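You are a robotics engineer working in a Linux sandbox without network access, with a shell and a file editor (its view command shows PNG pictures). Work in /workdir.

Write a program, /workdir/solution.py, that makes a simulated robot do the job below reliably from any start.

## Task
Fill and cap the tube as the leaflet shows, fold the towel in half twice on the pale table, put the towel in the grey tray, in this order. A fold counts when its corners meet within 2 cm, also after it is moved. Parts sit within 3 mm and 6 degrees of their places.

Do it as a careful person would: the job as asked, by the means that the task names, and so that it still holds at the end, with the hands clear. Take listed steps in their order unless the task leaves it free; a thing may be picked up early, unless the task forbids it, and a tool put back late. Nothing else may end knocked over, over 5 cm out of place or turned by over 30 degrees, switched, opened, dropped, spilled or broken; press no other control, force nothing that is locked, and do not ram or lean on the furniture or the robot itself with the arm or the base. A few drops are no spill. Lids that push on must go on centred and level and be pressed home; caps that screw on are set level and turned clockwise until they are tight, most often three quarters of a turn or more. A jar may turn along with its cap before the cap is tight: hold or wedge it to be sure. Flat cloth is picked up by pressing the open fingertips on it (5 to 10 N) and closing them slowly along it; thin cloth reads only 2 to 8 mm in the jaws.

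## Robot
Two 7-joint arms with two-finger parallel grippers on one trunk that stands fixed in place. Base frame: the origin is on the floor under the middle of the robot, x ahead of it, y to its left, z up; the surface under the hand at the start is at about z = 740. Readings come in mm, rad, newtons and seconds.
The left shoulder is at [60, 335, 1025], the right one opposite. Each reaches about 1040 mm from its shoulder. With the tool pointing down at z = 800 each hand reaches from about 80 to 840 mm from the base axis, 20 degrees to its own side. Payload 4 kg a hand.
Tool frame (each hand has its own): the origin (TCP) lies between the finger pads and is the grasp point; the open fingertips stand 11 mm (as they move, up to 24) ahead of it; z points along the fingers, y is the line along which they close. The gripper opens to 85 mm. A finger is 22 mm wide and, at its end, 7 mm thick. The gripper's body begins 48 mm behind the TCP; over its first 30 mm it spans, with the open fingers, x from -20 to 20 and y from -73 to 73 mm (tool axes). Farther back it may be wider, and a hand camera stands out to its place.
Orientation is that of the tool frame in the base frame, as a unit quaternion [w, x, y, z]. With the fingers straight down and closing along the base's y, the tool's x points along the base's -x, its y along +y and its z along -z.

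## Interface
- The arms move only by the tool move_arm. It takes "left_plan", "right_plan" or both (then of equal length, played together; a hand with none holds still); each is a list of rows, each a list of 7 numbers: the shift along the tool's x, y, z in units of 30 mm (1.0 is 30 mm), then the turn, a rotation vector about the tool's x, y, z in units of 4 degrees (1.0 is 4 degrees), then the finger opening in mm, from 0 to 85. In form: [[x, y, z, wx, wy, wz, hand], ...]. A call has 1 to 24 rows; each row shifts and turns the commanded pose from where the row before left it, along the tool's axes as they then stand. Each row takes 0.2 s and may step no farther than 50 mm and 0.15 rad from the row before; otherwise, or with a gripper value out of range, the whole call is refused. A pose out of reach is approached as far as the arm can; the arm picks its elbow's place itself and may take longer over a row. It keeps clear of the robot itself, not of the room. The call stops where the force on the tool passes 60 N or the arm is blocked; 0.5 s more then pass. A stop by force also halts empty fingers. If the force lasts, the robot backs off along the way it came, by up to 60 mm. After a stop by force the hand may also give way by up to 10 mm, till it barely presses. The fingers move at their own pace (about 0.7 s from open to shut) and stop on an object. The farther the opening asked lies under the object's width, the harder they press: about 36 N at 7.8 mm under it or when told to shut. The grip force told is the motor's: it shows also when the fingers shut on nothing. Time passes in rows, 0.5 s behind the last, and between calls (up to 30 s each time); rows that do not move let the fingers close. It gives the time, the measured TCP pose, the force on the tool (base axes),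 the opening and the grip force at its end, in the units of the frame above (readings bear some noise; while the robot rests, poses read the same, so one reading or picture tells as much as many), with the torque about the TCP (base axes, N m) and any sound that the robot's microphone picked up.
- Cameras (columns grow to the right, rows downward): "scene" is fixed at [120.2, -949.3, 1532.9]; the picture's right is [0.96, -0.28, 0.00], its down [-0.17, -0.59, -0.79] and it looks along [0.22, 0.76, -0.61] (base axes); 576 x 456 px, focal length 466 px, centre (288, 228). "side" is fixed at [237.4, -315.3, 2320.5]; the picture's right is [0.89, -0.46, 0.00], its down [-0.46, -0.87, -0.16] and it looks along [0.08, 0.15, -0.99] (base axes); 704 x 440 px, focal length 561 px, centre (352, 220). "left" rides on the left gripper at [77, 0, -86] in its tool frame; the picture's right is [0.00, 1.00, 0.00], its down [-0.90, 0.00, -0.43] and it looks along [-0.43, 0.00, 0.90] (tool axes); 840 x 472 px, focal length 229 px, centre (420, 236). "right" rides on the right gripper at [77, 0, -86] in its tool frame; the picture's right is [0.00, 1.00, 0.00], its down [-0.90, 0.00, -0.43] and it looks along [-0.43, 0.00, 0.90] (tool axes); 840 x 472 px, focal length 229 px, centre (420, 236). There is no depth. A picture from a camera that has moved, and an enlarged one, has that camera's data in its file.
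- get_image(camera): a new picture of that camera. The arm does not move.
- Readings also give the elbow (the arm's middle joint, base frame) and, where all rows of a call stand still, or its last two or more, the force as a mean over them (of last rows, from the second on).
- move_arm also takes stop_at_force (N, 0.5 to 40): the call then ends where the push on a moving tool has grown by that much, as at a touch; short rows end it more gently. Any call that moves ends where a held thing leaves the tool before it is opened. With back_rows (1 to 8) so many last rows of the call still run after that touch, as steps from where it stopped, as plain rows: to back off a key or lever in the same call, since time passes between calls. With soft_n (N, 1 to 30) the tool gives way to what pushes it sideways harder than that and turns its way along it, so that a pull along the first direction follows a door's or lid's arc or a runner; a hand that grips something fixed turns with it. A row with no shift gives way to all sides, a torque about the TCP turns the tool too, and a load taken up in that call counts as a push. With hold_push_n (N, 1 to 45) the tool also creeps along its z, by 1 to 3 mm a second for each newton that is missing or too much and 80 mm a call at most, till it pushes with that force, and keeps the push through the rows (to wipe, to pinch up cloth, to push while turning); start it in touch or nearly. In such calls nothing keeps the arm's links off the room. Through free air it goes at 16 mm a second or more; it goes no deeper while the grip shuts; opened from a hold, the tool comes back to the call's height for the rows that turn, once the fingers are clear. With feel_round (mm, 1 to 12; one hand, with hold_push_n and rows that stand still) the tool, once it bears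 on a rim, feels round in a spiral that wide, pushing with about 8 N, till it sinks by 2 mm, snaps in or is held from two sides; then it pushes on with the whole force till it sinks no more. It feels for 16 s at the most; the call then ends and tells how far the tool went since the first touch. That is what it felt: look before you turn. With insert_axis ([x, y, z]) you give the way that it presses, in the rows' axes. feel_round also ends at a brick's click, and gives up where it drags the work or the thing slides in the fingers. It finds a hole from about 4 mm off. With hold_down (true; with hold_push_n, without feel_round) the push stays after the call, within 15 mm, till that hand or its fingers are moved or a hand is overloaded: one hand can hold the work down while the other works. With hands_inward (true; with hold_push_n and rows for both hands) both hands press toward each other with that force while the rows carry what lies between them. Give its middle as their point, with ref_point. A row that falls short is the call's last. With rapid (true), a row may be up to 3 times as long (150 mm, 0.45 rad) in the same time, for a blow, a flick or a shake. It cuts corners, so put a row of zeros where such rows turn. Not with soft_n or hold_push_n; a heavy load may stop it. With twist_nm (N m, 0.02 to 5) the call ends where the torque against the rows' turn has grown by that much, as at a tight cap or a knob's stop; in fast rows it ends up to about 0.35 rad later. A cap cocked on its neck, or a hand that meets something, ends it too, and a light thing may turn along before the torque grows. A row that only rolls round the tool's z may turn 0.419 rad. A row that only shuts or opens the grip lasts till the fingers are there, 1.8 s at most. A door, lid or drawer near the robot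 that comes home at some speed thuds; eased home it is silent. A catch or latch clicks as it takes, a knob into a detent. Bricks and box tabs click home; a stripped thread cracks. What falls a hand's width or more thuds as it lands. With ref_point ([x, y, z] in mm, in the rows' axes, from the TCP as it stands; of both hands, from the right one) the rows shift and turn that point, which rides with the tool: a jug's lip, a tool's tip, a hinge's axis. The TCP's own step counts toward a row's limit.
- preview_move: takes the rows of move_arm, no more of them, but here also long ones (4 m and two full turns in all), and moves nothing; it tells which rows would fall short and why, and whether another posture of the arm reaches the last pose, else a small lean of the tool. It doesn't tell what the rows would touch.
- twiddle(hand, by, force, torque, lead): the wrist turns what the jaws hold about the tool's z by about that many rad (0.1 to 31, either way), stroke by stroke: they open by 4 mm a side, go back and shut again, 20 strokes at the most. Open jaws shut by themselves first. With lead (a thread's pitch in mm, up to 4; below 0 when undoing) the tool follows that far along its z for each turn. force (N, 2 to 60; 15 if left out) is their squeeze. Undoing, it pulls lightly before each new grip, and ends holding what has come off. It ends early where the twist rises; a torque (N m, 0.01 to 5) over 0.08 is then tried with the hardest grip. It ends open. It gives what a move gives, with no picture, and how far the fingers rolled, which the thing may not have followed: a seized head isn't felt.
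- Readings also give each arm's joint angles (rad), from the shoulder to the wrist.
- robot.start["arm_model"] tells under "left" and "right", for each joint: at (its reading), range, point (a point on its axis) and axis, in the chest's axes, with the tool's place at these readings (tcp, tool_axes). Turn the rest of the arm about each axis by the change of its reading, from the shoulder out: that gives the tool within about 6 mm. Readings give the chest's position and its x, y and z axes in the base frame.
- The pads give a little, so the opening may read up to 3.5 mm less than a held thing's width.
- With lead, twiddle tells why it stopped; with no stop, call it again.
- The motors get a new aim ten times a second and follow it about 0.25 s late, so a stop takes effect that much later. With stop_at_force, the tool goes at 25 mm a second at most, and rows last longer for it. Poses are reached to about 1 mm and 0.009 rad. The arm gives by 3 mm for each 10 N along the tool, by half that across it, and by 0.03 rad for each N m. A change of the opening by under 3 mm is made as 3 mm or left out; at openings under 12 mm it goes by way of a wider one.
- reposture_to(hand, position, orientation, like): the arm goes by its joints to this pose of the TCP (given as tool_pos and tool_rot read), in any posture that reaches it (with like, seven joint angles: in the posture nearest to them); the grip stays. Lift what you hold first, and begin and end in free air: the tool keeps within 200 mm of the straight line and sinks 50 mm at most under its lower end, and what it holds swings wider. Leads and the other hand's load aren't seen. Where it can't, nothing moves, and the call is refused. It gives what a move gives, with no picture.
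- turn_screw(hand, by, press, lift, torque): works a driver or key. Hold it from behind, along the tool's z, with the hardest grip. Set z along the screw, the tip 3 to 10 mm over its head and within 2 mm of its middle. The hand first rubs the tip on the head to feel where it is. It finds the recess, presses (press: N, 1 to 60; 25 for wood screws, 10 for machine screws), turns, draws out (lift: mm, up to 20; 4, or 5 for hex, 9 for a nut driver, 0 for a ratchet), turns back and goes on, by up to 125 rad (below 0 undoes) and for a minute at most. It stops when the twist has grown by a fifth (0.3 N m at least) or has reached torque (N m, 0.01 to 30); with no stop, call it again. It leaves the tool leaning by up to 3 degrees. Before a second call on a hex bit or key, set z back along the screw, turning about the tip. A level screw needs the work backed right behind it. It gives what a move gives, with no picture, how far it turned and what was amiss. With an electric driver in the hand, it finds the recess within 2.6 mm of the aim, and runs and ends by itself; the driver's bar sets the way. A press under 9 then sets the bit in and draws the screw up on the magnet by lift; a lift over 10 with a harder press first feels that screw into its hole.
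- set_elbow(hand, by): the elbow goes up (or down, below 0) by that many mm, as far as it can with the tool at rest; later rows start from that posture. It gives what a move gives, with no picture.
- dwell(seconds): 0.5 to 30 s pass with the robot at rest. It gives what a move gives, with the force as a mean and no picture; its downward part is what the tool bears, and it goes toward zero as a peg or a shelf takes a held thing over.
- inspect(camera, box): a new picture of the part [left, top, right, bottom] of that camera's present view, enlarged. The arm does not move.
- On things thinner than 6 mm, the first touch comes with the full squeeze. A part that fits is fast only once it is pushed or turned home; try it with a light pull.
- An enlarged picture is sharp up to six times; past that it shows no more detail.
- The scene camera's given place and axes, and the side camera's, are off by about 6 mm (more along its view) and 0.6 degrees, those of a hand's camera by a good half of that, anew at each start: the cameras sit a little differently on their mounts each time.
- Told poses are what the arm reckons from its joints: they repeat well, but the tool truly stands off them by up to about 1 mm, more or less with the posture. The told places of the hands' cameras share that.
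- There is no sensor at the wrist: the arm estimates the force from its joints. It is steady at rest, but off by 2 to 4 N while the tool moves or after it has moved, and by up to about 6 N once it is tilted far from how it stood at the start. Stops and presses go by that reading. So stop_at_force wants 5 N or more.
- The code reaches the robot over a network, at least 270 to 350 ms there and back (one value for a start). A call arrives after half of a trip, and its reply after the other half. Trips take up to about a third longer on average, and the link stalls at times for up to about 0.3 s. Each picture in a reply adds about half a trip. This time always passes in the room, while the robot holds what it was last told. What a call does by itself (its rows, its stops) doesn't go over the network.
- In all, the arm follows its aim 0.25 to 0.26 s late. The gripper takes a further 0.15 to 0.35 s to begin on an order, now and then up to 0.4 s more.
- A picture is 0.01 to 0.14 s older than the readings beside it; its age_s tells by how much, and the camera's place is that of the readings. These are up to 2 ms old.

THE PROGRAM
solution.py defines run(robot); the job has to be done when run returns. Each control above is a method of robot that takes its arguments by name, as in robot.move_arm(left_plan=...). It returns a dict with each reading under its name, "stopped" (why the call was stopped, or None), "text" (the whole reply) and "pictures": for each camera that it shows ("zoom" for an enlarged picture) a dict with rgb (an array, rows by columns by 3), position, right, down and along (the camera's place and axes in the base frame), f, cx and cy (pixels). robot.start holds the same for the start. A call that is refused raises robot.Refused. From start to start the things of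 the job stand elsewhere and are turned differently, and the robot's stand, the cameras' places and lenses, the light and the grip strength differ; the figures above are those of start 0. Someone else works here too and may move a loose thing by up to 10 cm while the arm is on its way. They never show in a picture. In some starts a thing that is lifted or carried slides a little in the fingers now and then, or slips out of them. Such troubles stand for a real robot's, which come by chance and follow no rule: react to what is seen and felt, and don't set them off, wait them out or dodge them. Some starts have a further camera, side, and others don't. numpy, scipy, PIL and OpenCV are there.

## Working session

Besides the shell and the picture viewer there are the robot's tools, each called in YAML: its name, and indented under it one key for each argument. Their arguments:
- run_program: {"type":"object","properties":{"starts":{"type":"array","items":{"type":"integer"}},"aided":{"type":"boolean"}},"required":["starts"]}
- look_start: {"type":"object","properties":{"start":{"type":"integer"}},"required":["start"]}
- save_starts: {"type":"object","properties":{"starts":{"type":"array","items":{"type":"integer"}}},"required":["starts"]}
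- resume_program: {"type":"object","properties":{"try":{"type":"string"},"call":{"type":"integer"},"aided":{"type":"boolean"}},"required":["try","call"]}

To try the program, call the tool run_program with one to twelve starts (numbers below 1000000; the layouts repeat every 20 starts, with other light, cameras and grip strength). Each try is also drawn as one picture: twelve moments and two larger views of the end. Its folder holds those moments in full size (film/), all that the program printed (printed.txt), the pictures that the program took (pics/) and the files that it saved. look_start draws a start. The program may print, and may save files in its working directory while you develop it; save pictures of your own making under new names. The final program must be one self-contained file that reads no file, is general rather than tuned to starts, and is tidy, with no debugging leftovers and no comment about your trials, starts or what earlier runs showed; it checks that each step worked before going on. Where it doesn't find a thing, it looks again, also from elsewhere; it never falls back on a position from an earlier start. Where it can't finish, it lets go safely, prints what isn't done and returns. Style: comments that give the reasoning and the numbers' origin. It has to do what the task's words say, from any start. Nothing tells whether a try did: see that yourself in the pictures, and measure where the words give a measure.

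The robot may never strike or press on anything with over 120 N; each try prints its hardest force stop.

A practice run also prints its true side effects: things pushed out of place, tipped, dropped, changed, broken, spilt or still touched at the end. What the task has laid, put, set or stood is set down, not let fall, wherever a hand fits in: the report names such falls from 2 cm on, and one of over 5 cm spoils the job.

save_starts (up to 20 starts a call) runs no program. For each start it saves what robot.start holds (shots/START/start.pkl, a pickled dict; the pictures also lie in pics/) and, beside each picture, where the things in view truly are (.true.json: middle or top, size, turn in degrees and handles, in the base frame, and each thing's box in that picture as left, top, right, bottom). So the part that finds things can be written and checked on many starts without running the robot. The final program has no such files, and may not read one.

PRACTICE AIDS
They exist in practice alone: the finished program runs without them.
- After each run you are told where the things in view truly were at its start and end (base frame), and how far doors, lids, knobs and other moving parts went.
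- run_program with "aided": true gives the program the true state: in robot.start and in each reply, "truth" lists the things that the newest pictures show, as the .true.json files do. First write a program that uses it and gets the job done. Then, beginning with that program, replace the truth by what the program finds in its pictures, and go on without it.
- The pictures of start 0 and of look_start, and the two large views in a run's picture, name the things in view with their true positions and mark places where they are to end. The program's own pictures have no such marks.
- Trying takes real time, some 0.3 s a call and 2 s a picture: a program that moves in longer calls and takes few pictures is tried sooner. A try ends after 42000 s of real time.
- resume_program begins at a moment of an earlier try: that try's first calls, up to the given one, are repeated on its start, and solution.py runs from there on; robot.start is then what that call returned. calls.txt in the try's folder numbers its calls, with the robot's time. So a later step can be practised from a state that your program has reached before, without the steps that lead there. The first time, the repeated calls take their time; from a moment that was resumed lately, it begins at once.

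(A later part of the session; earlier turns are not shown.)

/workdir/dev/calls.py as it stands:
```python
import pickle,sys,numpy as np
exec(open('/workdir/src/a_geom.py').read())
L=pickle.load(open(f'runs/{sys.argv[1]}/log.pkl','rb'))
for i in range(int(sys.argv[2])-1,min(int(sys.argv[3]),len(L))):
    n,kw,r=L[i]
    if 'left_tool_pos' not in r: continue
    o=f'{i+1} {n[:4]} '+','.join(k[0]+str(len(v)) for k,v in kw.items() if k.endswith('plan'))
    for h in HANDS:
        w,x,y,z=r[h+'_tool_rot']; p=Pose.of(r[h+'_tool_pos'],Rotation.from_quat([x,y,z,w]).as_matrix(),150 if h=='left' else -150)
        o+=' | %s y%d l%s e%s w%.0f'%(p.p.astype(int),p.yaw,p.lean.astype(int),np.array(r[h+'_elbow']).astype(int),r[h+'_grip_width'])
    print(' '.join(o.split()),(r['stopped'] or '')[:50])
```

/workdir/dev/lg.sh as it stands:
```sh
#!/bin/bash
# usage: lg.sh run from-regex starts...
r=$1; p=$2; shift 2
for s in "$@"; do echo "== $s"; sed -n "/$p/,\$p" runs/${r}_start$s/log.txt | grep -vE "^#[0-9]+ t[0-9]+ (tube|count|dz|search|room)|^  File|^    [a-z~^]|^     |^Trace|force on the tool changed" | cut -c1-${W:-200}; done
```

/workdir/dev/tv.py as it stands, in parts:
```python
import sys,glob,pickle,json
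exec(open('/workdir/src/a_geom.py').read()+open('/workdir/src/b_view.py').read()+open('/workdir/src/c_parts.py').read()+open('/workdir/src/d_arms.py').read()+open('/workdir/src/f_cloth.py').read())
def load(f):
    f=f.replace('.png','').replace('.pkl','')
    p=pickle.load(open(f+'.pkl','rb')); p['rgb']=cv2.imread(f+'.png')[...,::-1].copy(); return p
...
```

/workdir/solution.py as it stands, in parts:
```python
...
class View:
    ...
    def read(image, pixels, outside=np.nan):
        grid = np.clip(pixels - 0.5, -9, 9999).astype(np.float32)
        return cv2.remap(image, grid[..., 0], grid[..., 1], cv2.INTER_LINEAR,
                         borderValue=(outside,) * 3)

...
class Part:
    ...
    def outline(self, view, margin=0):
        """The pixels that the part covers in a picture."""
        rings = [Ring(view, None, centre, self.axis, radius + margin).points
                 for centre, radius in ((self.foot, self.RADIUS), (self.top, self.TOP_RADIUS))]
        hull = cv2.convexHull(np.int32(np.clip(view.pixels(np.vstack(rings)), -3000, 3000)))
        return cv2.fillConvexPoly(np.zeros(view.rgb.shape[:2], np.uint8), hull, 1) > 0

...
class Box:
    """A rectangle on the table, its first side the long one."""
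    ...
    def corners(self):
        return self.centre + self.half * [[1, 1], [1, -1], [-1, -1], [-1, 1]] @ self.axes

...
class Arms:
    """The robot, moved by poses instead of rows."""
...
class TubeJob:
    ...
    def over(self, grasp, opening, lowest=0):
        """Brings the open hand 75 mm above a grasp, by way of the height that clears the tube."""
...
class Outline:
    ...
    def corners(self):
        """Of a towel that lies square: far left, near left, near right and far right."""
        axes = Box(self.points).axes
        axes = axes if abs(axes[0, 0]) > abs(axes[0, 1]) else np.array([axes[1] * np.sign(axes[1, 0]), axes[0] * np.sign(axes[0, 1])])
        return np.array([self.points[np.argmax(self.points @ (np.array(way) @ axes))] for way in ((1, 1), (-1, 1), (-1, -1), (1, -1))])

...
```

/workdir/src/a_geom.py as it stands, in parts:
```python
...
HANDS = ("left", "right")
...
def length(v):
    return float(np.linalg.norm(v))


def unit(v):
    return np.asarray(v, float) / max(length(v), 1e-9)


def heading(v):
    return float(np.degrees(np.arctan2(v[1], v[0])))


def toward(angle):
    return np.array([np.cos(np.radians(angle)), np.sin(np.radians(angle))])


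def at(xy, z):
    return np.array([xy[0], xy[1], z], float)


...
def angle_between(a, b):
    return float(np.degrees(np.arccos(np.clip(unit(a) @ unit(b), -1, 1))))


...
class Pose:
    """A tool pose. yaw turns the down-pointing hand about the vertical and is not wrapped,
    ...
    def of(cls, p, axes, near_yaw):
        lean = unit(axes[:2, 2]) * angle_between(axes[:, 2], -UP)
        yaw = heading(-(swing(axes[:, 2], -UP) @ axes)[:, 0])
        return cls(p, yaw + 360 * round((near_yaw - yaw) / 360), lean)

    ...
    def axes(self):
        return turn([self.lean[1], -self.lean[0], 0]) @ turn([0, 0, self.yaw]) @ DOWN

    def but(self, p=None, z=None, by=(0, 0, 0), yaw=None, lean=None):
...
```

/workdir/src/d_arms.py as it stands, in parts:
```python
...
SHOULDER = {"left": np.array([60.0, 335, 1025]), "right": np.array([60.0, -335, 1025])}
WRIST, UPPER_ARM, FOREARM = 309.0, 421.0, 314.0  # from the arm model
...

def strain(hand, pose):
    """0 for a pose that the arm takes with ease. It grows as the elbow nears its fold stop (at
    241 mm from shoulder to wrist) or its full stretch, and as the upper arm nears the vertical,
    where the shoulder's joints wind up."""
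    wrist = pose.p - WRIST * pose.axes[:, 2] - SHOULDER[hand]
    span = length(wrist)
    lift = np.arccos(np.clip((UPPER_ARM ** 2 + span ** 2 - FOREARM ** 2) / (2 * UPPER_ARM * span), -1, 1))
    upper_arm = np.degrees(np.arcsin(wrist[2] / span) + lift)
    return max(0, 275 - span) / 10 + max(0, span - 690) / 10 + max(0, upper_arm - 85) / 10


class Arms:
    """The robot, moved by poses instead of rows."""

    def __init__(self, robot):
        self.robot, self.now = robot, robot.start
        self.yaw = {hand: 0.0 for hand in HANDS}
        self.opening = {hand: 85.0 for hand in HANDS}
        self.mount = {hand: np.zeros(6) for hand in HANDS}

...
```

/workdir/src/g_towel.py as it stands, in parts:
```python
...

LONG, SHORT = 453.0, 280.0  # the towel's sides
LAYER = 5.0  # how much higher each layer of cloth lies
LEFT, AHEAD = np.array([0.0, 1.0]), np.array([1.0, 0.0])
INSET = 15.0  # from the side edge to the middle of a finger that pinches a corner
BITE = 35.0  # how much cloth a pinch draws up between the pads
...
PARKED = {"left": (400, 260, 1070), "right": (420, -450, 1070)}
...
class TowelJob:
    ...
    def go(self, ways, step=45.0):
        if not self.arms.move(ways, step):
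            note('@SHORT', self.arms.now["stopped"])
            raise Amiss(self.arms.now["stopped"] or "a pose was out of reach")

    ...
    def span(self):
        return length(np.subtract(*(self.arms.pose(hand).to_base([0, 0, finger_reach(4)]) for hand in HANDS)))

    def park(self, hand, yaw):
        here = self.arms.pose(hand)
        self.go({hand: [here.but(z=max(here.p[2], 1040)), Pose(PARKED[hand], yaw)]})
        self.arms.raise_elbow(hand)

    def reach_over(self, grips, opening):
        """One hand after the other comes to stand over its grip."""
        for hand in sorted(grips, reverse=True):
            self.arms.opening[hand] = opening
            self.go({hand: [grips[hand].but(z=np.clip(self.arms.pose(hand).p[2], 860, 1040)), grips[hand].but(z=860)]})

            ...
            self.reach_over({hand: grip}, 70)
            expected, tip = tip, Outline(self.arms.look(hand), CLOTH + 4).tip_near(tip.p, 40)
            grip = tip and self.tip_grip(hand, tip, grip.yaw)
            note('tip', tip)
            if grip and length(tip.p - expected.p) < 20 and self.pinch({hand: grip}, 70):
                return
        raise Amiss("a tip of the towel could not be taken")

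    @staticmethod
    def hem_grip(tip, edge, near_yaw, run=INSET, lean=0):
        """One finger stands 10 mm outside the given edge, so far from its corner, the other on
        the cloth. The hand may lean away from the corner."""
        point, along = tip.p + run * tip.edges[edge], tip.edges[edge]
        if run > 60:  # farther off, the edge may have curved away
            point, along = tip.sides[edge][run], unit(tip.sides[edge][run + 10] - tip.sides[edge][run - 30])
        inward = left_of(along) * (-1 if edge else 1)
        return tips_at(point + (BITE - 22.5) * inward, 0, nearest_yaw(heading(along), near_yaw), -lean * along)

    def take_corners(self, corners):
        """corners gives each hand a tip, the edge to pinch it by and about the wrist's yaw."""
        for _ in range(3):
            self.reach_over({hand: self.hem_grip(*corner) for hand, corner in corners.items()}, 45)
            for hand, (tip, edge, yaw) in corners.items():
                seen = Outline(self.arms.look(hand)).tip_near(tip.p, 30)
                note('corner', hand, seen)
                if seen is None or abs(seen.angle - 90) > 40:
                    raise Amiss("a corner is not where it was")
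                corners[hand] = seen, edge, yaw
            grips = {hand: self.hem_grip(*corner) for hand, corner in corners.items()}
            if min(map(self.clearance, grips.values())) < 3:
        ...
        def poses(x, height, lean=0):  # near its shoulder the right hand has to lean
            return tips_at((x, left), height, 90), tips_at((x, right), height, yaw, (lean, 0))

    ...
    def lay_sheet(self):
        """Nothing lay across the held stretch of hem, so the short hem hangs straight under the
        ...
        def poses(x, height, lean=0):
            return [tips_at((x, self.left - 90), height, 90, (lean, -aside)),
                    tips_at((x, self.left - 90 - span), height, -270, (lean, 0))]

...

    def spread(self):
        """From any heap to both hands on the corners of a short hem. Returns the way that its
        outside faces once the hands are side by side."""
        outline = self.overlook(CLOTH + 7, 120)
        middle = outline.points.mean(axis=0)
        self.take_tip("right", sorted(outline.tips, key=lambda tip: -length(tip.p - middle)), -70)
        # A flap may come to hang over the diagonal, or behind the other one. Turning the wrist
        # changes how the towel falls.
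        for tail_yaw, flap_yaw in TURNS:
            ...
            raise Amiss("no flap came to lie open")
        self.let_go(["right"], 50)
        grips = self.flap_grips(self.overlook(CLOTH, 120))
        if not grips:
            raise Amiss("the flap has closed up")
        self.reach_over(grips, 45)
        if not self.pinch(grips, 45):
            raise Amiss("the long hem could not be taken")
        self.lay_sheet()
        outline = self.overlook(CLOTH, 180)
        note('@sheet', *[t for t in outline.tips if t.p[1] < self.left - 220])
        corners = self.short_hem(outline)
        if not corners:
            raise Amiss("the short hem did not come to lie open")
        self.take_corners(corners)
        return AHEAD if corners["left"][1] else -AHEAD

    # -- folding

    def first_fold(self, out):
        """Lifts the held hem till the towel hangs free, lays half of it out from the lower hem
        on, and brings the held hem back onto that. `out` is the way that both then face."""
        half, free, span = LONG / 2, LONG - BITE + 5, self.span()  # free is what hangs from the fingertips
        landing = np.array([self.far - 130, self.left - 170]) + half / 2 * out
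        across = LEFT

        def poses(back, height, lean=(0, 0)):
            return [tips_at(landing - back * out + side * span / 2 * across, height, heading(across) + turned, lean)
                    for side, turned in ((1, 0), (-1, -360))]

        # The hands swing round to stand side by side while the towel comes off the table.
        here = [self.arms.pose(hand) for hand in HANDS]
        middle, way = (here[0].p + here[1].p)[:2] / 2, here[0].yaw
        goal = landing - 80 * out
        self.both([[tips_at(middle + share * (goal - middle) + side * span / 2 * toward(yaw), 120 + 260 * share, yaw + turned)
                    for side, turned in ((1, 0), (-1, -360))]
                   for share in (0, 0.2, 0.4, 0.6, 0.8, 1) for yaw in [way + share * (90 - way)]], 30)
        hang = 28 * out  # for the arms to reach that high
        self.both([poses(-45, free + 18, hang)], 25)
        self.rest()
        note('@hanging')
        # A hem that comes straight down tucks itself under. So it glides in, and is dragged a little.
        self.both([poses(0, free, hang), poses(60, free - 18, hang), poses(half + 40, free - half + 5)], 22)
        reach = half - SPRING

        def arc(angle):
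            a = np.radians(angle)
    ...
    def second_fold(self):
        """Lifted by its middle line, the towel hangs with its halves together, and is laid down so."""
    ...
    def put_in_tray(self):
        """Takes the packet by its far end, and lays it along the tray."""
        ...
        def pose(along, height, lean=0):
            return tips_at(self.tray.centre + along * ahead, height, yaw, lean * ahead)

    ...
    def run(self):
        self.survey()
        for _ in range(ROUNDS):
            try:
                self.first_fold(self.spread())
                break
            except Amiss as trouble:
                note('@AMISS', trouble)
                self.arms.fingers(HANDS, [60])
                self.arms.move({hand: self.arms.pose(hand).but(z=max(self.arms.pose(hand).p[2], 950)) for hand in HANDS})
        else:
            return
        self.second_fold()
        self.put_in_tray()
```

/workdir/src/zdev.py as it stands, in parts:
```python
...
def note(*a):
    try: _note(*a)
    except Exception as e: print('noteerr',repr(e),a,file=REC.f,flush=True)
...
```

```bash
cd /workdir && cat > dev/mkres.py <<'E'
"""usage: mkres.py dir:call:stage[:k=v,...] ...  -> dev/res.py (states for resuming, keyed by the robot's time)"""
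import pickle,sys,re,numpy as np,os
src=''.join(open('/workdir/src/'+f).read() for f in ('a_geom.py',))
exec(src)
out={}
for a in sys.argv[1:]:
    d,call,stage=a.split(':')[:3]; call=int(call)
    L=pickle.load(open(f'runs/{d}/log.pkl','rb')); txt=open(f'runs/{d}/log.txt').read()
    m=re.search(r'^STATE (.*)$',txt,re.M)
    if m: st=eval(m.group(1)); n0=st['n']
    else:
        n0=0; T={}
        for n,kw,r in L[:call]:
            for t in r.get('truth',[]): T[t['name']]=t
        num=lambda s:[float(x) for x in re.findall(r'-?\d+\.?\d*',s)]
        ms=re.findall(r'mount (.*)',txt); ml,mr=num(ms[0]),num(ms[-1]); ln=num(re.findall(r'lane (.*)',txt)[-1])
        b=T['shuttle board']
        st=dict(mount=dict(left=ml[:6],right=mr[:6]),tray=(mr[6:8],mr[8:10],mr[10]),far=ln[0],left=ln[1],leaflet=(ln[2:4],ln[4:6]),
                board=(b['centre'][:2],[155,95],b['yaw']+90),tube=T['clear tube']['centre'],yaw=dict(left=0.,right=0.),opening=dict(left=85.,right=85.))
    for n,kw,r in L[:call-n0]:
        for h in HANDS:
            if h+'_plan' in kw:
                st['opening'][h]=kw[h+'_plan'][-1][6]; st['yaw'][h]-=4*sum(row[5] for row in kw[h+'_plan']) if not r['stopped'] else 0
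            if h+'_tool_rot' in r:
                w,x,y,z=r[h+'_tool_rot']; st['yaw'][h]=Pose.of(r[h+'_tool_pos'],Rotation.from_quat([x,y,z,w]).as_matrix(),st['yaw'][h]).yaw
    r=L[call-n0-1][2]; st['n']=call; st['stage']=stage
    out[round(r['time_s'],1)]=st; print(a,r['time_s'],st['yaw'],st['opening'])
open('dev/res.py','w').write('STATES=%r\n'%out)
E
cat >> src/zdev.py <<'E'
def resumed(robot):
    t=robot.start['time_s']; st=STATES[min(STATES,key=lambda k:abs(k-t))]; REC.n=st['n']
    print('STATE',st,file=REC.f); print('resumed at',t,list(STATES),file=REC.f)
    arms=Arms(robot); arms.yaw=dict(st['yaw']); arms.opening=dict(st['opening']); arms.mount={h:np.array(v) for h,v in st['mount'].items()}
    def box(c,half,a): return Box(np.array(c)+np.array(half)*[[1,1],[1,-1],[-1,-1],[-1,1]]@np.array([toward(a),toward(a+90)]))
    class T: foot=np.array(st['tube'])
    j=TowelJob(arms,box(*st['board']),T); j.tray=box(*st['tray']); j.far,j.left=st['far'],st['left']; j.leaflet=np.array(st['leaflet'][0]),unit(st['leaflet'][1])
    note('lane',j.far,j.left)
    return j,st['stage']
E
cat > dev/build.sh <<'E'
#!/bin/bash
cd /workdir; cat src/[a-g]_*.py src/zdev.py dev/res.py dev/$1.py > solution.py; python -m pyflakes solution.py 2>/dev/null | grep -v "imported but\|redefinition"; python -c "import solution"
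E
chmod +x dev/build.sh
python - <<'E'
import re
p='/workdir/src/g_towel.py'; s=open(p).read()
s=s.replace('LONG, SHORT = 453.0, 280.0','LONG, SHORT = 452.0, 276.0')
s=s.replace('''        self.go({hand: [here.but(z=max(here.p[2], 1040)), Pose(PARKED[hand], yaw)]})''','''        self.go({hand: [here.but(z=max(here.p[2], 1040), lean=(0, 0)), Pose(PARKED[hand], yaw)]})''')
s=s.replace('''            self.go({hand: [grips[hand].but(z=np.clip(self.arms.pose(hand).p[2], 860, 1040)), grips[hand].but(z=860)]})''',
'''            here, over = self.arms.pose(hand), grips[hand].but(z=860)
            way = [here.but(z=max(here.p[2], 860))]
            if here.p[1] > self.left + 30:  # it passes over the tube, then under the other arm
                way.append(over.but(p=(over.p[0], max(over.p[1], self.left - 20)), z=max(here.p[2] - 30, 860)))
            self.go({hand: [*way, over]})''')
old=s[s.index('    @staticmethod\n    def short_hem'):s.index('    def spread')]
new='''    @staticmethod
    def short_hem(outline):
        """What take_corners needs for the short hem at the towel's right end, or None. A pleat in it
        does no harm, as the hands will draw it out."""
        rightmost = outline.points[:, 1].min()
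        ends = [tip for tip in outline.tips if tip.p[1] < rightmost + 70 and abs(tip.angle - 90) < 30 and tip.inward[1] > 0]
        for a in ends:
            for b in ends:
                along = unit(b.p - a.p)
                if SHORT - 70 < b.p[0] - a.p[0] < SHORT + 20 and min(along @ a.edges[0], -along @ b.edges[1]) > 0.75:
                    return {"left": (a, 0, 180), "right": (b, 1, -180)}
        return None

'''
s=s.replace(old,new)
s=s.replace('''        self.lay_sheet()
        outline''','''        self.lay_sheet()
        self.take_hem()

    def take_hem(self):
        outline''')
s=s.replace('''        return AHEAD if corners["left"][1] else -AHEAD
''','')
s=s.replace('def first_fold(self, out):','def first_fold(self):')
s=s.replace('''        half, free, span = LONG / 2, LONG - BITE + 5, self.span()  # free is what hangs from the fingertips
''','''        half, free, span = LONG / 2, LONG - BITE + 5, SHORT - 2 * INSET  # free is what hangs from the fingertips
        out = -AHEAD
''')
s=s.replace('''        middle, way = (here[0].p + here[1].p)[:2] / 2, here[0].yaw''','''        middle, way = (here[0].p + here[1].p)[:2] / 2, heading(here[0].p - here[1].p) % 360''')
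s=s.replace('self.first_fold(self.spread())','self.spread()\n                self.first_fold()')
open(p,'w').write(s)
E
cat > dev/x20.py <<'E'
def job(robot):
    global TURNS, MODE, ROUNDS
    TURNS=[(-80,-90),(-170,-90),(-260,-270)]; ROUNDS=1
    MODE=dict(drop=14,mid=45,scoop=0)
    j,stage=resumed(robot)
    if stage=='hem': j.take_hem(); stage='f1'
    if stage=='f1': j.first_fold(); stage='f2'
    if stage=='f2': j.second_fold(); stage='tray'
    j.put_in_tray()
E
grep -n "" runs/019_start0/calls.txt | sed -n 62,68p; python dev/calls.py 019_start7 82 86;  python dev/calls.py 019_start14 97 102; python dev/mkres.py 019_start0:64:hem 019_start7:83:hem 019_start14:98:hem 019_start2:63:hem; dev/build.sh x20
```

```text
62:62 151.8 s move_arm
63:63 154.1 s move_arm
64:64 155.8 s move_arm
65:65 160.3 s move_arm
66:66 166.0 s move_arm
67:67 167.7 s move_arm
68:68 168.0 s get_image
82 move l1,r1 | [546 1 777] y89 l[-14 -2] e[ 419 211 1209] w40 | [ 545 -185 777] y-270 l[-15 0] e[ 382 -218 1271] w40 
83 move l4,r4 | [545 1 858] y89 l[-14 -2] e[ 399 216 1245] w40 | [ 545 -184 857] y-270 l[-15 0] e[ 353 -224 1307] w40 
84 move l18 | [ 400 260 1070] y180 l[0 0] e[ 101 334 1442] w40 | [ 545 -184 856] y-270 l[-15 0] e[ 353 -224 1307] w40 
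85 move r24 | [ 401 260 1070] y180 l[0 0] e[ 102 334 1443] w40 | [ 460 -104 1044] y-118 l[-1 0] e[ 226 -293 1410] w40 
86 move r4 | [ 401 260 1070] y180 l[0 0] e[ 102 334 1443] w40 | [ 444 -88 1059] y-90 l[0 0] e[ 215 -299 1415] w40 
97 move l1,r1 | [496 -28 776] y90 l[-15 -1] e[ 423 220 1207] w40 | [ 499 -215 777] y-270 l[-15 0] e[ 370 -273 1304] w40 
98 move l4,r4 | [497 -28 856] y90 l[-15 -1] e[ 405 228 1243] w40 | [ 498 -216 857] y-270 l[-14 0] e[ 332 -281 1341] w40 
99 move l18 | [ 401 260 1070] y180 l[0 0] e[ 103 343 1443] w40 | [ 499 -216 857] y-270 l[-15 0] e[ 332 -280 1340] w40 
100 move r24 | [ 401 259 1069] y179 l[0 0] e[ 104 343 1443] w40 | [ 413 -135 1044] y-118 l[-2 0] e[ 198 -340 1422] w40 
101 move r4 | [ 401 259 1070] y179 l[0 0] e[ 104 343 1443] w40 | [ 397 -120 1059] y-89 l[0 0] e[ 184 -345 1427] w40 
102 set_ | [ 401 259 1070] y179 l[0 0] e[ 104 343 1443] w40 | [ 397 -120 1059] y-90 l[0 0] e[ 167 -326 1431] w40 
019_start0:64:hem 155.8 {'left': 90.0, 'right': -270.08167607955886} {'left': 40.0, 'right': 40.0}
019_start7:83:hem 209.5 {'left': 89.83653141042075, 'right': -270.0} {'left': 40.0, 'right': 40.0}
019_start14:98:hem 224.9 {'left': 90.16346858957927, 'right': -270.0} {'left': 40.0, 'right': 40.0}
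019_start2:63:hem 165.3 {'left': 89.91820732365052, 'right': -270.49040310750263} {'left': 40.0, 'right': 40.0}
```

resume_program:
  try: "019_start0"
  call: 64
  aided: true

```text
start 0: the program ran to its end; ended at 192 s after 13 calls; force stops 0; side effects: court towel is still touched; picture: runs/020_start0/film.png
truly, at the start (base frame, mm): clear tube middle [503.0, 201.0, 837.0], turned -99.0 degrees; practice shuttle middle [294.0, 255.0, 790.0], turned 95.0 degrees; practice shuttle middle [372.0, 285.0, 790.0], turned -165.0 degrees; practice shuttle middle [462.0, 306.0, 790.0], turned -138.0 degrees; practice shuttle middle [403.0, 163.0, 790.0], turned 95.0 degrees; pull cap middle [299.0, 153.0, 761.0], turned 95.0 degrees; towel middle [338.0, -124.0, 761.0], its own corners [[247.0, -118.0, 743.0], [323.0, -68.0, 743.0], [306.0, -39.0, 774.0], [440.0, -260.0, 754.0]], 25% lying open; pale table top [615.0, -125.0, 740.0], turned -90.0 degrees; grey tray top [419.0, -487.0, 744.0], turned 91.0 degrees; shuttle board middle [398.0, 213.0, 746.0], turned -85.0 degrees; tube leaflet middle [743.0, -179.0, 873.0], turned -89.0 degrees
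truly, at the end (base frame, mm): clear tube middle [503.0, 201.0, 837.0], turned -99.0 degrees; practice shuttle middle [294.0, 255.0, 790.0], turned 95.0 degrees; practice shuttle middle [372.0, 285.0, 790.0], turned -165.0 degrees; practice shuttle middle [462.0, 306.0, 790.0], turned -138.0 degrees; practice shuttle middle [403.0, 163.0, 790.0], turned 95.0 degrees; pull cap middle [299.0, 153.0, 761.0], turned 95.0 degrees; towel middle [289.0, -93.0, 968.0], its own corners [[266.0, 52.0, 746.0], [284.0, -219.0, 745.0], [293.0, -225.0, 1164.0], [286.0, 46.0, 1169.0]], 6% lying open; pale table top [615.0, -125.0, 740.0], turned -90.0 degrees; grey tray top [419.0, -487.0, 744.0], turned 91.0 degrees
EXC Amiss('a pose was out of reach')
```

```bash
cd /workdir; W=260 dev/lg.sh 020 'lane' 0; python dev/calls.py 020_start0 6 14; cat runs/020_start0/calls.txt | tail -3
```

```text
== 0
#64 t156 lane 555.0 75.9
#68 t168 @sheet <324,-223 a89 r298/205 C> <593,-207 a92 r197/276 C> | 297,47,0 396,-15,0 594,-207,0 322,-223,0
#71 t176 corner left <322,-222 a89 r194/260 C>
#72 t176 corner right <593,-208 a92 r192/204 C>
#74 t184 @pinched left right | 293,45,0 395,-16,0 586,-196,-1 322,-211,-1 | l 337,-208,1 w4.0 r 577,-195,1 w4.0
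   #77 right hand out of reach, approached as far as the arm can: row 5 (row 5: joint 6 at its end (1 is at the shoulder); short by 6.0 mm and 0.035 rad)
#77 t191 @SHORT None | 264,52,3 270,-216,3 293,-225,421 286,46,426 | l 297,28,425 w3.6 r 304,-218,422 w3.6
<run_path>.Amiss: a pose was out of reach
6 move l14 | [ 338 -207 858] y185 l[0 0] e[ 235 60 1295] w45 | [ 575 -195 858] y-174 l[0 0] e[ 331 -287 1343] w45 
9 move l5,r5 | [ 336 -207 766] y185 l[0 0] e[ 249 34 1257] w45 | [ 576 -196 766] y-174 l[0 0] e[ 372 -275 1302] w45 
10 move l4,r4 | [ 337 -208 767] y185 l[0 0] e[ 248 35 1257] w4 | [ 577 -195 768] y-174 l[0 0] e[ 369 -272 1302] w4 
11 move l2,r2 | [ 336 -207 799] y185 l[0 0] e[ 242 44 1273] w4 | [ 576 -196 800] y-174 l[0 0] e[ 355 -277 1319] w4 
12 move l18,r18 | [ 394 27 1142] y89 l[0 0] e[ 210 276 1415] w4 | [ 394 -218 1143] y-269 l[0 0] e[ 95 -318 1444] w4 
13 move l6,r6 | [ 296 28 1191] y90 l[-23 0] e[ 231 271 1404] w4 | [ 303 -217 1189] y-269 l[-22 0] e[ 123 -317 1441] w4 
75 184.9 s move_arm
76 189.4 s move_arm
77 191.4 s move_arm
```

```bash
cd /workdir && python - <<'E'
p='/workdir/src/d_arms.py'; s=open(p).read()
old=s[s.index('def strain'):s.index('class Arms')]
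new='''def strain(hand, pose):
    """0 for a pose that the arm takes with ease. It grows as the elbow nears its fold stop (at
    241 mm from shoulder to wrist) or its full stretch, as the wrist nears its stop (at 120
    degrees), and as the upper arm nears the vertical, where the shoulder's joints wind up."""
    wrist = pose.p - WRIST * pose.axes[:, 2] - SHOULDER[hand]
    span = length(wrist)
    lift = np.arccos(np.clip((UPPER_ARM ** 2 + span ** 2 - FOREARM ** 2) / (2 * UPPER_ARM * span), -1, 1))
    upper_arm = np.arcsin(wrist[2] / span) + lift
    elbow = UPPER_ARM * at(np.cos(upper_arm) * unit(wrist[:2]), np.sin(upper_arm))
    bend = angle_between(wrist - elbow, pose.axes[:, 2])
    return (max(0, 275 - span) + max(0, span - 690) + max(0, np.degrees(upper_arm) - 85) + 3 * max(0, bend - 108)) / 10


'''
s=s.replace(old,new); open(p,'w').write(s)
p='/workdir/src/g_towel.py'; s=open(p).read()
s=s.replace("hang = 28 * out  # for the arms to reach that high","hang = 6 * out")
s=s.replace("landing = np.array([self.far - 130, self.left - 170]) + half / 2 * out","landing = np.array([self.far - half - 5, self.left - 170])")
s=s.replace("poses(-45, free + 18, hang)","poses(-30, free + 16, hang)")
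open(p,'w').write(s)
E
dev/build.sh x20; python -c "
import pickle;m=pickle.load(open('shots/0/start.pkl','rb'))['arm_model'];print(m['right']['range'],m['left']['range'])"
```

```text
[[-3.05433, 3.05433], [-2.19911, 2.19911], [-3.05433, 3.05433], [0.03491, 2.53073], [-3.05433, 3.05433], [-2.04204, 2.04204], [-3.05433, 3.05433]] [[-3.05433, 3.05433], [-2.19911, 2.19911], [-3.05433, 3.05433], [0.03491, 2.53073], [-3.05433, 3.05433], [-2.04204, 2.04204], [-3.05433, 3.05433]]
```

resume_program:
  try: "019_start0"
  call: 64
  aided: true

```text
start 0: the program ran to its end; ended at 193 s after 12 calls; force stops 0; side effects: court towel is still touched; picture: runs/021_start0/film.png
truly, at the start (base frame, mm): clear tube middle [503.0, 201.0, 837.0], turned -99.0 degrees; practice shuttle middle [294.0, 255.0, 790.0], turned 95.0 degrees; practice shuttle middle [372.0, 285.0, 790.0], turned -165.0 degrees; practice shuttle middle [462.0, 306.0, 790.0], turned -138.0 degrees; practice shuttle middle [403.0, 163.0, 790.0], turned 95.0 degrees; pull cap middle [299.0, 153.0, 761.0], turned 95.0 degrees; towel middle [338.0, -124.0, 761.0], its own corners [[247.0, -118.0, 743.0], [323.0, -68.0, 743.0], [306.0, -39.0, 774.0], [440.0, -260.0, 754.0]], 25% lying open; pale table top [615.0, -125.0, 740.0], turned -90.0 degrees; grey tray top [419.0, -487.0, 744.0], turned 91.0 degrees; shuttle board middle [398.0, 213.0, 746.0], turned -85.0 degrees; tube leaflet middle [743.0, -179.0, 873.0], turned -89.0 degrees
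truly, at the end (base frame, mm): clear tube middle [503.0, 201.0, 837.0], turned -99.0 degrees; practice shuttle middle [294.0, 255.0, 790.0], turned 95.0 degrees; practice shuttle middle [372.0, 285.0, 790.0], turned -165.0 degrees; practice shuttle middle [462.0, 306.0, 790.0], turned -138.0 degrees; practice shuttle middle [403.0, 163.0, 790.0], turned 95.0 degrees; pull cap middle [299.0, 153.0, 761.0], turned 95.0 degrees; towel middle [448.0, -161.0, 835.0], its own corners [[338.0, 0.0, 743.0], [427.0, -141.0, 743.0], [470.0, -241.0, 1047.0], [412.0, -146.0, 846.0]], 26% lying open; pale table top [615.0, -125.0, 740.0], turned -90.0 degrees; grey tray top [419.0, -487.0, 744.0], turned 91.0 degrees; tube leaflet middle [743.0, -179.0, 873.0], turned -89.0 degrees; shuttle board middle [398.0, 213.0, 746.0], turned -85.0 degrees; grey tray middle [419.0, -487.0, 755.0], turned -89.0 degrees
EXC Amiss('stopped in row 15 (left hand): the held thing left the tool; the commanded pose is now the measured one')
```

```bash
cd /workdir; W=260 dev/lg.sh 021 'lane' 0; python dev/calls.py 021_start0 6 14; tail -3 runs/021_start0/calls.txt; grep -h "left the tool" runs/01[5-9]*/log.txt | wc -l
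```

```text
== 0
#64 t156 lane 555.0 75.9
#68 t168 @sheet <324,-223 a89 r299/206 C> <592,-207 a92 r196/275 C> | 297,47,0 396,-15,0 594,-207,0 322,-223,0
#71 t176 corner left <322,-222 a88 r193/257 C>
#72 t176 corner right <593,-208 a92 r200/206 C>
#74 t188 @pinched left right | 294,45,0 395,-16,0 586,-195,-1 325,-211,-1 | l 337,-208,1 w4.0 r 577,-194,1 w4.0
   #76 stopped in row 15 (left hand): the held thing left the tool; the commanded pose is now the measured one
#76 t193 @SHORT stopped in row 15 (left hand): the held thing left the tool; the commanded pose is now the measured one | 338,0,0 427,-141,0 470,-241,304 436,-141,97 | l 366,-13,308 w0.0 r 467,-234,308 w3.6
<run_path>.Amiss: stopped in row 15 (left hand): the held thing left the tool; the commanded pose is now the measured one
6 move l14 | [ 338 -208 858] y185 l[0 0] e[ 235 59 1294] w45 | [ 575 -195 859] y-174 l[0 0] e[ 330 -285 1343] w45 
9 move l5,r5 | [ 335 -208 766] y185 l[0 0] e[ 249 33 1256] w45 | [ 576 -196 766] y-174 l[0 0] e[ 372 -276 1302] w45 
10 move l4,r4 | [ 336 -208 767] y185 l[0 0] e[ 250 36 1259] w4 | [ 576 -194 768] y-174 l[0 0] e[ 372 -275 1302] w4 
11 move l2,r2 | [ 336 -208 800] y185 l[0 0] e[ 244 46 1274] w4 | [ 576 -196 800] y-174 l[0 0] e[ 357 -279 1319] w4 
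12 move l18,r18 | [ 366 -13 1075] y114 l[0 0] e[ 203 253 1413] w0 | [ 467 -233 1074] y-245 l[0 0] e[ 162 -298 1432] w4 stopped in row 15 (left hand): the held thing left
74 187.6 s move_arm
75 188.8 s move_arm
76 192.8 s move_arm
10
```

```bash
cd /workdir && python - <<'E'
import pickle
for d in ('020_start0','021_start0'):
    L=pickle.load(open(f'runs/{d}/log.pkl','rb'))
    for n,kw,r in L[8:]:
        if 'left_force' in r: print(d,n,r['time_s'],r['left_force'],r['right_force'],r['left_grip_width'],r['left_gripper_force'],r['right_grip_width'],r['right_gripper_force'],r['left_tool_pos'],r['right_tool_pos'])
print(L[9][2]['text'])
E
grep -B2 "left the tool" runs/01[5-9]*/log.txt | cut -c1-230
```

```text
020_start0 move_arm 179.6 [-0.5, 0.7, 1.8] [-1.5, -0.3, 2.0] 44.8 0.5 45.2 0.5 [336.0, -207.8, 766.6] [576.4, -196.7, 766.1]
020_start0 move_arm 183.7 [-0.3, 1.0, 5.8] [-2.1, 1.4, 5.3] 4.0 36.0 4.0 35.6 [337.0, -208.0, 767.7] [577.1, -195.3, 768.0]
020_start0 move_arm 184.9 [1.2, 1.8, -1.4] [-0.7, -0.9, -0.2] 4.0 35.7 4.0 35.3 [336.3, -207.9, 799.5] [576.0, -196.0, 800.4]
020_start0 move_arm 189.4 [0.1, 0.6, -0.5] [-0.7, 0.2, -0.9] 3.6 35.7 3.6 35.3 [394.7, 27.9, 1142.6] [394.1, -218.3, 1143.3]
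020_start0 move_arm 191.4 [2.1, -0.7, -1.8] [-0.2, 0.4, -1.5] 3.6 35.6 3.6 35.7 [296.9, 28.5, 1191.8] [303.7, -217.7, 1189.3]
021_start0 move_arm 179.6 [0.0, 1.3, 3.0] [-0.8, -0.8, 1.7] 44.8 0.1 45.2 0.5 [335.8, -208.9, 766.0] [576.3, -196.4, 766.0]
021_start0 move_arm 187.6 [0.4, 1.9, 6.0] [-1.0, -0.2, 5.4] 4.0 9.6 4.0 35.5 [336.7, -208.2, 767.7] [576.8, -194.2, 768.1]
021_start0 move_arm 188.8 [-0.6, 1.0, -1.3] [-1.7, -1.2, -0.9] 3.6 9.0 4.0 35.9 [336.2, -208.6, 800.1] [576.5, -196.5, 800.0]
021_start0 move_arm 192.8 [0.8, 2.0, -0.1] [-0.8, 0.9, -1.4] 0.0 28.9 3.6 36.0 [366.0, -13.0, 1075.2] [467.2, -233.8, 1074.7]
time_s: 187.6
left_tool_pos: [336.7, -208.2, 767.7]
left_tool_rot: [0.005, 0.999, 0.046, 0.001]
left_force: [0.4, 1.9, 6.0]
left_mean force: [0.36, 2.12, 5.84]
left_ft_torque: [-0.19, -0.14, -0.15]
left_grip_width: 4.0
left_gripper_force: 9.6
left_joint angles: [1.014, 0.983, -0.162, 1.222, 0.166, 0.941, -1.293]
left_elbow: [250.0, 36.1, 1259.1]
right_tool_pos: [576.8, -194.2, 768.1]
right_tool_rot: [-0.001, 0.999, 0.05, 0.001]
right_force: [-1.0, -0.2, 5.4]
right_mean force: [-1.11, 0.24, 5.88]
right_ft_torque: [0.15, 0.1, -0.1]
right_grip_width: 4.0
right_gripper_force: 35.5
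right_joint angles: [0.192, 0.852, -0.103, 1.524, 0.108, 0.77, -0.239]
right_elbow: [372.0, -275.2, 1302.0]
left joints allow a turn about the tool's z of: [4.887, -2.443]
right joints allow a turn about the tool's z of: [3.491, -4.014]
chest position: [-0.2, 0.1, 1024.9]
chest axes: [[1.0, 0.0, 0.0002], [0.0, 1.0, -0.0001], [-0.0002, 0.0001, 1.0]]
runs/016_start8/log.txt-#38 t87 @pinched left | 316,-124,5 417,-9,26 398,-225,58 375,-311,281 | l 411,-27,1 w11.2
runs/016_start8/log.txt-#39 t89 @lifted left | 312,-114,17 416,-9,59 400,-224,58 375,-311,281 | l 410,-26,33 w10.8
runs/016_start8/log.txt:   #42 stopped in row 20 (right hand): the held thing left the tool; the commanded pose is now the measured one
--
runs/018_start17/log.txt-#113 t266 tip <266,114 a58 r8/8>
runs/018_start17/log.txt-#115 t269 tip <265,116 a54 r8/182>
runs/018_start17/log.txt:   #117 stopped in row 3 (right hand): the held thing left the tool; the commanded pose is now the measured one
--
runs/018_start18/log.txt-#135 t316 @pinched left | 304,-333,67 506,-344,5 263,6,0 245,19,0 | l 252,13,-3 w7.5
runs/018_start18/log.txt-#138 t322 @diagonal 450 | 544,-395,349 580,-381,104 585,35,215 526,-23,306
runs/018_start18/log.txt:   #139 stopped in row 10 (left hand): the held thing left the tool; the commanded pose is now the measured one
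runs/018_start18/log.txt:#139 t325 @SHORT stopped in row 10 (left hand): the held thing left the tool; the commanded pose is now the measured one | 408,-430,189 511,-405,28 413,-422,115 454,-368,66 | l 409,29,163 w0.0 r 407,-452,1
runs/018_start18/log.txt:#139 t325 @AMISS stopped in row 10 (left hand): the held thing left the tool; the commanded pose is now the measured one | 408,-430,189 511,-405,28 413,-422,115 454,-368,66
--
runs/018_start3/log.txt-#96 t237 @flaps <536,-461 a83 r433/258 C> <448,5 a107 r161/123 C> | 276,14,12 442,-18,0 527,-425,41 300,-422,62
runs/018_start3/log.txt-#98 t241 tip <274,14 a33 r212/8>
runs/018_start3/log.txt:   #100 stopped in row 3 (left hand): the held thing left the tool; the commanded pose is now the measured one
--
runs/018_start8/log.txt-#109 t263 tip <248,74 a79 r202/8>
runs/018_start8/log.txt-#111 t271 @pinched left | 301,-285,59 434,-325,9 296,73,0 347,17,4 | l 262,53,0 w8.5
runs/018_start8/log.txt:   #113 stopped in row 11 (left hand): the held thing left the tool; the commanded pose is now the measured one
runs/018_start8/log.txt:#113 t275 @SHORT stopped in row 11 (left hand): the held thing left the tool; the commanded pose is now the measured one | 482,-360,294 519,-380,148 502,-244,0 476,-308,15 | l 481,77,272 w0.0 r 480,-373,273
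runs/018_start8/log.txt:#113 t275 @AMISS stopped in row 11 (left hand): the held thing left the tool; the commanded pose is now the measured one | 482,-360,294 519,-380,148 502,-244,0 476,-308,15
--
runs/019_start3/log.txt-#36 t85 tip <413,-182 a107 r8/94>
runs/019_start3/log.txt-#38 t92 @pinched left | 298,-215,0 432,-174,0 399,-373,37 385,-433,284 | l 420,-209,4 w0.0
runs/019_start3/log.txt:   #39 stopped in row 2 (left hand): the held thing left the tool; the commanded pose is now the measured one
```

```bash
cd /workdir && python - <<'E'
import pickle,glob
for d in sorted(glob.glob('runs/01[6-9]_start*'))+sorted(glob.glob('runs/02*')):
    try: L=pickle.load(open(f'{d}/log.pkl','rb'))
    except: continue
    o=[]
    t=0
    for i,(n,kw,r) in enumerate(L):
        if n=='move_arm' and 'hold_push_n' in kw:
            hs=[h for h in('left','right') if h+'_plan' in kw]
            nx=L[i+1][2] if i+1<len(L) and 'left_force' in L[i+1][2] else r
            o.append('%.0fs:'%(r['time_s']-t)+'+'.join('%.1f/%d>%d'%(r[h+'_grip_width'],r[h+'_gripper_force'],nx[h+'_gripper_force']) for h in hs))
        t=r.get('time_s',t)
    print(d[5:],' '.join(o))
E
```

```text
016_start0 13s:3.6/12>11 4s:4.4/35>35 3s:4.0/36>35
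016_start14 5s:7.7/29>28 5s:12.1/33>33
016_start2 8s:4.0/8>8 4s:4.0/41>40 4s:4.0/41>39
016_start4 8s:4.9/4>4 8s:7.7/12>12
016_start7 4s:4.4/29>29 4s:5.2/20>18
016_start8 8s:4.4/5>5 5s:11.2/27>28
017_start0 8s:3.6/9>10 4s:4.0/35>36+4.4/36>36 4s:4.4/36>36+4.0/35>35
017_start12 8s:6.5/5>4 4s:7.2/14>14+4.3/22>22
017_start2 8s:4.0/10>11 4s:4.0/40>40+6.4/22>22
017_start4 8s:4.5/6>6 7s:7.3/14>28+5.2/21>19
017_start7 9s:6.4/9>8
017_start8 9s:4.8/4>4 7s:4.8/7>8+7.5/10>6
018_start0 8s:4.0/7>7 4s:6.8/30>28 9s:6.4/16>16 9s:7.2/14>13 4s:8.0/33>33 4s:7.2/33>31 5s:10.4/33>29 5s:12.0/35>33 5s:4.8/35>35
018_start1 9s:6.4/8>8 9s:8.4/11>11 4s:7.1/17>16 8s:4.3/29>29+6.4/8>30 4s:8.0/24>23 9s:7.1/11>11 8s:8.0/15>15 4s:8.0/27>26 4s:7.6/26>26 8s:8.4/13>13 8s:8.8/14>14
018_start14 5s:8.4/37>37 4s:5.9/28>26
018_start17 10s:4.3/35>36 5s:6.5/29>29 4s:7.3/30>27 5s:7.3/24>23 4s:7.3/20>19 9s:7.3/15>11 4s:5.9/14>35 2s:44.3/0>34 3s:9.2/34>33
018_start18 4s:4.9/27>27 4s:13.6/28>27 4s:7.2/25>24 4s:8.1/26>25 4s:13.3/27>26+4.3/28>27 4s:4.9/27>28 9s:6.4/14>13 4s:8.7/27>28 4s:7.5/26>26
018_start2 8s:4.0/9>9 8s:7.6/20>19 4s:6.4/30>30 8s:6.0/10>9 8s:8.0/16>15 4s:6.0/25>24 5s:8.8/41>41
018_start3 17s:4.5/5>5 5s:8.0/19>15 8s:6.4/8>8 8s:7.0/8>10 4s:6.7/5>5 4s:4.8/21>22 2s:46.1/0>6 7s:6.1/6>21 4s:8.3/20>19
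018_start6 5s:4.3/42>42 10s:7.2/14>12 4s:13.2/39>37 8s:4.0/42>42+6.5/14>12 5s:7.2/33>33 6s:4.0/42>42 8s:4.0/14>14 4s:4.0/43>42+4.0/42>42
018_start7 5s:4.4/29>29 9s:6.0/6>30 5s:4.4/29>30 5s:7.6/27>28 4s:7.2/27>27 4s:7.6/27>27 9s:7.2/12>12 4s:8.4/29>29
018_start8 8s:4.8/3>3 4s:4.4/27>27 4s:4.4/27>28 8s:4.8/17>17+6.4/23>21 4s:8.1/23>23 4s:8.5/19>18 6s:8.5/15>14
019_start0 8s:3.6/10>10 5s:10.8/33>31 5s:4.8/22>22+4.0/35>36
019_start1 13s:6.4/8>7 4s:6.9/22>20 8s:7.6/12>13 4s:4.8/29>29
019_start14 4s:7.3/34>33 4s:2.0/37>37 9s:5.9/19>17 4s:4.4/38>37+4.0/37>37
019_start2 8s:4.4/6>6 9s:6.8/20>18 4s:4.4/25>25+4.0/40>41
019_start3 13s:3.8/6>6 4s:0.0/18>18 4s:0.0/18>18
019_start7 4s:4.4/30>29 6s:4.4/29>29 4s:7.6/28>27 4s:4.4/29>29+4.4/29>29
020_start0 4s:4.0/36>35+4.0/35>35
021_start0 8s:4.0/9>9+4.0/35>35
```

```bash
cd /workdir && python - <<'E'
import pickle,glob
for d in ['018_start7','017_start4','018_start1','018_start3','018_start17','019_start0','019_start7']:
    L=pickle.load(open(f'runs/{d}/log.pkl','rb'))
    t=0; print(d)
    for i,(n,kw,r) in enumerate(L):
        if n=='move_arm' and 'hold_push_n' in kw:
            hs=[h for h in('left','right') if h+'_plan' in kw]
            p=L[i-1][2]
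            print('  ',i+1,'%.1fs'%(r['time_s']-t),[int(x[6]) for x in kw[hs[0]+'_plan']],*['| %s z%.0f>%.0f F%.0f>%.0f w%.1f/%d'%(h[0],p[h+'_tool_pos'][2]-767,r[h+'_tool_pos'][2]-767,p[h+'_force'][2],r[h+'_force'][2],r[h+'_grip_width'],r[h+'_gripper_force'])+' then '+' '.join('%.1f/%d'%(q[2][h+'_grip_width'],q[2][h+'_gripper_force']) for q in L[i+1:i+4] if 'left_force' in q[2]) for h in hs if 'left_force' in p])
        t=r.get('time_s',t)
E
```

```text
018_start7
   30 4.8s [70, 58, 46, 34, 22, 0] | r z-8>-3 F-0>6 w4.4/29 then 4.4/29 4.0/30 4.0/29
   40 9.1s [70, 58, 46, 34, 22, 0] | l z-7>0 F4>6 w6.0/6 then 4.4/30 4.4/30 4.4/29
   54 4.6s [70, 58, 46, 34, 22, 0] | l z-7>-0 F2>5 w4.4/29 then 4.4/30 4.4/29 4.4/29
   66 4.9s [70, 58, 46, 34, 22, 0] | l z-6>0 F2>6 w7.6/27 then 7.6/28 7.6/27 7.6/27
   78 4.2s [70, 58, 46, 34, 22, 0] | l z-7>-0 F4>5 w7.2/27 then 7.2/27 7.2/27 7.2/27
   90 4.1s [70, 58, 46, 34, 22, 0] | l z-8>-3 F2>7 w7.6/27 then 7.6/27 7.6/27 7.6/27
   102 8.7s [70, 58, 46, 34, 22, 0] | l z-7>-1 F3>6 w7.2/12 then 7.2/12 7.2/11 7.2/11
   117 4.5s [70, 58, 46, 34, 22, 0] | r z-6>2 F3>6 w8.4/29 then 8.0/29 8.0/28 8.0/29
017_start4
   29 8.0s [70, 58, 46, 34, 22, 0] | r z-7>1 F3>6 w4.5/6 then 4.5/6 3.8/5 3.8/6
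   92 7.2s [45, 33, 21, 0] | l z2>4 F8>6 w7.3/14 then 4.9/28 4.9/28 4.9/28 | r z1>7 F9>5 w5.2/21 then 4.9/19 4.9/19 4.9/19
018_start1
   48 8.7s [70, 58, 46, 34, 22, 0] | r z-7>-3 F0>6 w6.4/8 then 6.4/8 6.0/7 6.0/7
   58 8.8s [70, 58, 46, 34, 22, 0] | l z-6>2 F4>6 w8.4/11 then 8.0/11 8.0/11 8.0/10
   72 4.5s [70, 58, 46, 34, 22, 0] | l z-7>-1 F2>8 w7.1/17 then 7.1/16 7.1/17 7.1/16
   90 7.5s [45, 33, 21, 0] | l z-1>-0 F2>6 w4.3/29 then 4.3/29 4.3/29 4.3/29 | r z3>6 F12>6 w6.4/8 then 4.3/30 4.3/30 4.3/29
   109 3.6s [70, 58, 46, 34, 22, 0] | r z-7>-1 F1>6 w8.0/24 then 7.6/23 7.6/23 7.6/23
   119 9.3s [70, 58, 46, 34, 22, 0] | l z-7>-3 F2>6 w7.1/11 then 7.1/11 7.1/10 7.1/10
   131 8.3s [70, 58, 46, 34, 22, 0] | l z-7>-2 F1>6 w8.0/15 then 8.0/15 7.6/14 7.6/14
   143 4.0s [70, 58, 46, 34, 22, 0] | l z-7>-2 F-1>6 w8.0/27 then 8.0/26 7.6/26 7.6/25
   155 3.6s [70, 58, 46, 34, 22, 0] | l z-6>1 F2>7 w7.6/26 then 7.6/26 7.1/25 7.1/25
   167 8.0s [70, 58, 46, 34, 22, 0] | l z-7>-3 F2>7 w8.4/13 then 8.4/13 8.0/11 8.0/11
   179 8.3s [70, 58, 46, 34, 22, 0] | l z-8>-3 F1>6 w8.8/14 then 8.8/14 8.4/13 8.4/13
018_start3
   28 17.4s [70, 58, 46, 34, 22, 0] | r z-6>-2 F0>6 w4.5/5 then 4.5/5 3.8/4 3.8/4
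   38 4.8s [70, 58, 46, 34, 22, 0] | l z-4>4 F4>7 w8.0/19 then 6.4/15 6.4/14 6.4/14
   50 8.4s [70, 58, 46, 34, 22, 0] | l z-6>0 F0>6 w6.4/8 then 6.1/8 6.1/8 6.1/8
   62 7.9s [70, 58, 46, 34, 22, 0] | l z-6>-3 F-1>6 w7.0/8 then 7.0/10 6.7/8 6.7/8
   76 3.8s [70, 58, 46, 34, 22, 0] | l z-8>-3 F0>8 w6.7/5 then 6.4/5 6.4/5 6.4/4
   88 4.5s [70, 58, 46, 34, 22, 0] | l z-6>-0 F2>7 w4.8/21 then 4.8/22 4.8/21 4.8/21
   100 2.3s [70, 58, 46, 34, 22, 0] | l z-8>-4 F0>-0 w46.1/0 then 6.1/6 4.8/21 4.8/21
   101 7.0s [34, 22, 0] | l z-4>-3 F-0>7 w6.1/6 then 4.8/21 4.8/21 4.8/21
   116 4.2s [70, 58, 46, 34, 22, 0] | r z-7>1 F3>5 w8.3/20 then 8.3/19 8.0/18 8.0/18
018_start17
   30 9.6s [70, 58, 46, 34, 22, 0] | r z-8>-2 F2>6 w4.3/35 then 4.3/36 4.1/36 4.1/35
   40 4.8s [70, 58, 46, 34, 22, 0] | l z-7>0 F2>5 w6.5/29 then 6.5/29 6.5/29 6.5/29
   52 4.4s [70, 58, 46, 34, 22, 0] | l z-7>2 F0>6 w7.3/30 then 6.5/27 5.9/26 5.9/26
   64 4.6s [70, 58, 46, 34, 22, 0] | l z-7>-1 F1>6 w7.3/24 then 7.3/23 6.8/23 6.8/24
   76 4.2s [70, 58, 46, 34, 22, 0] | l z-8>-3 F-1>8 w7.3/20 then 7.3/19 7.3/20 7.3/20
   88 9.2s [70, 58, 46, 34, 22, 0] | l z-6>1 F0>6 w7.3/15 then 6.5/11 6.5/11 6.5/11
   100 3.5s [70, 58, 46, 34, 22, 0] | l z-7>-3 F-2>7 w5.9/14 then 4.9/35 4.9/35 4.9/35
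   117 2.5s [70, 58, 46, 34, 22, 0] | r z-7>-5 F1>1 w44.3/0 then 9.2/34 8.9/33 8.9/33
   118 3.1s [34, 22, 0] | r z-5>-2 F1>6 w9.2/34 then 8.9/33 8.9/33 8.9/32
019_start0
   29 8.4s [70, 58, 46, 34, 22, 0] | r z-7>-3 F0>5 w3.6/10 then 3.6/10 3.6/10 3.6/10
   39 4.9s [70, 58, 46, 34, 22, 0] | l z-6>1 F2>7 w10.8/33 then 10.0/31 10.0/31 10.0/31
   57 4.9s [45, 33, 21, 0] | l z-1>0 F1>6 w4.8/22 then 4.8/22 4.8/21 4.8/21 | r z-1>0 F2>6 w4.0/35 then 4.0/36 4.0/35 4.0/36
019_start7
   30 4.3s [70, 58, 46, 34, 22, 0] | r z-8>-3 F0>5 w4.4/30 then 4.4/29 4.0/29 4.0/29
   40 5.5s [70, 58, 46, 34, 22, 0] | l z-7>-1 F2>6 w4.4/29 then 4.4/29 4.4/30 4.4/29
   58 3.5s [70, 58, 46, 34, 22, 0] | l z-7>-3 F3>7 w7.6/28 then 7.6/27 6.4/25 6.4/24
   76 3.7s [45, 33, 21, 0] | l z-1>0 F3>6 w4.4/29 then 4.4/29 4.4/29 4.4/30 | r z-1>0 F1>6 w4.4/29 then 4.4/29 4.4/29 4.4/29
```

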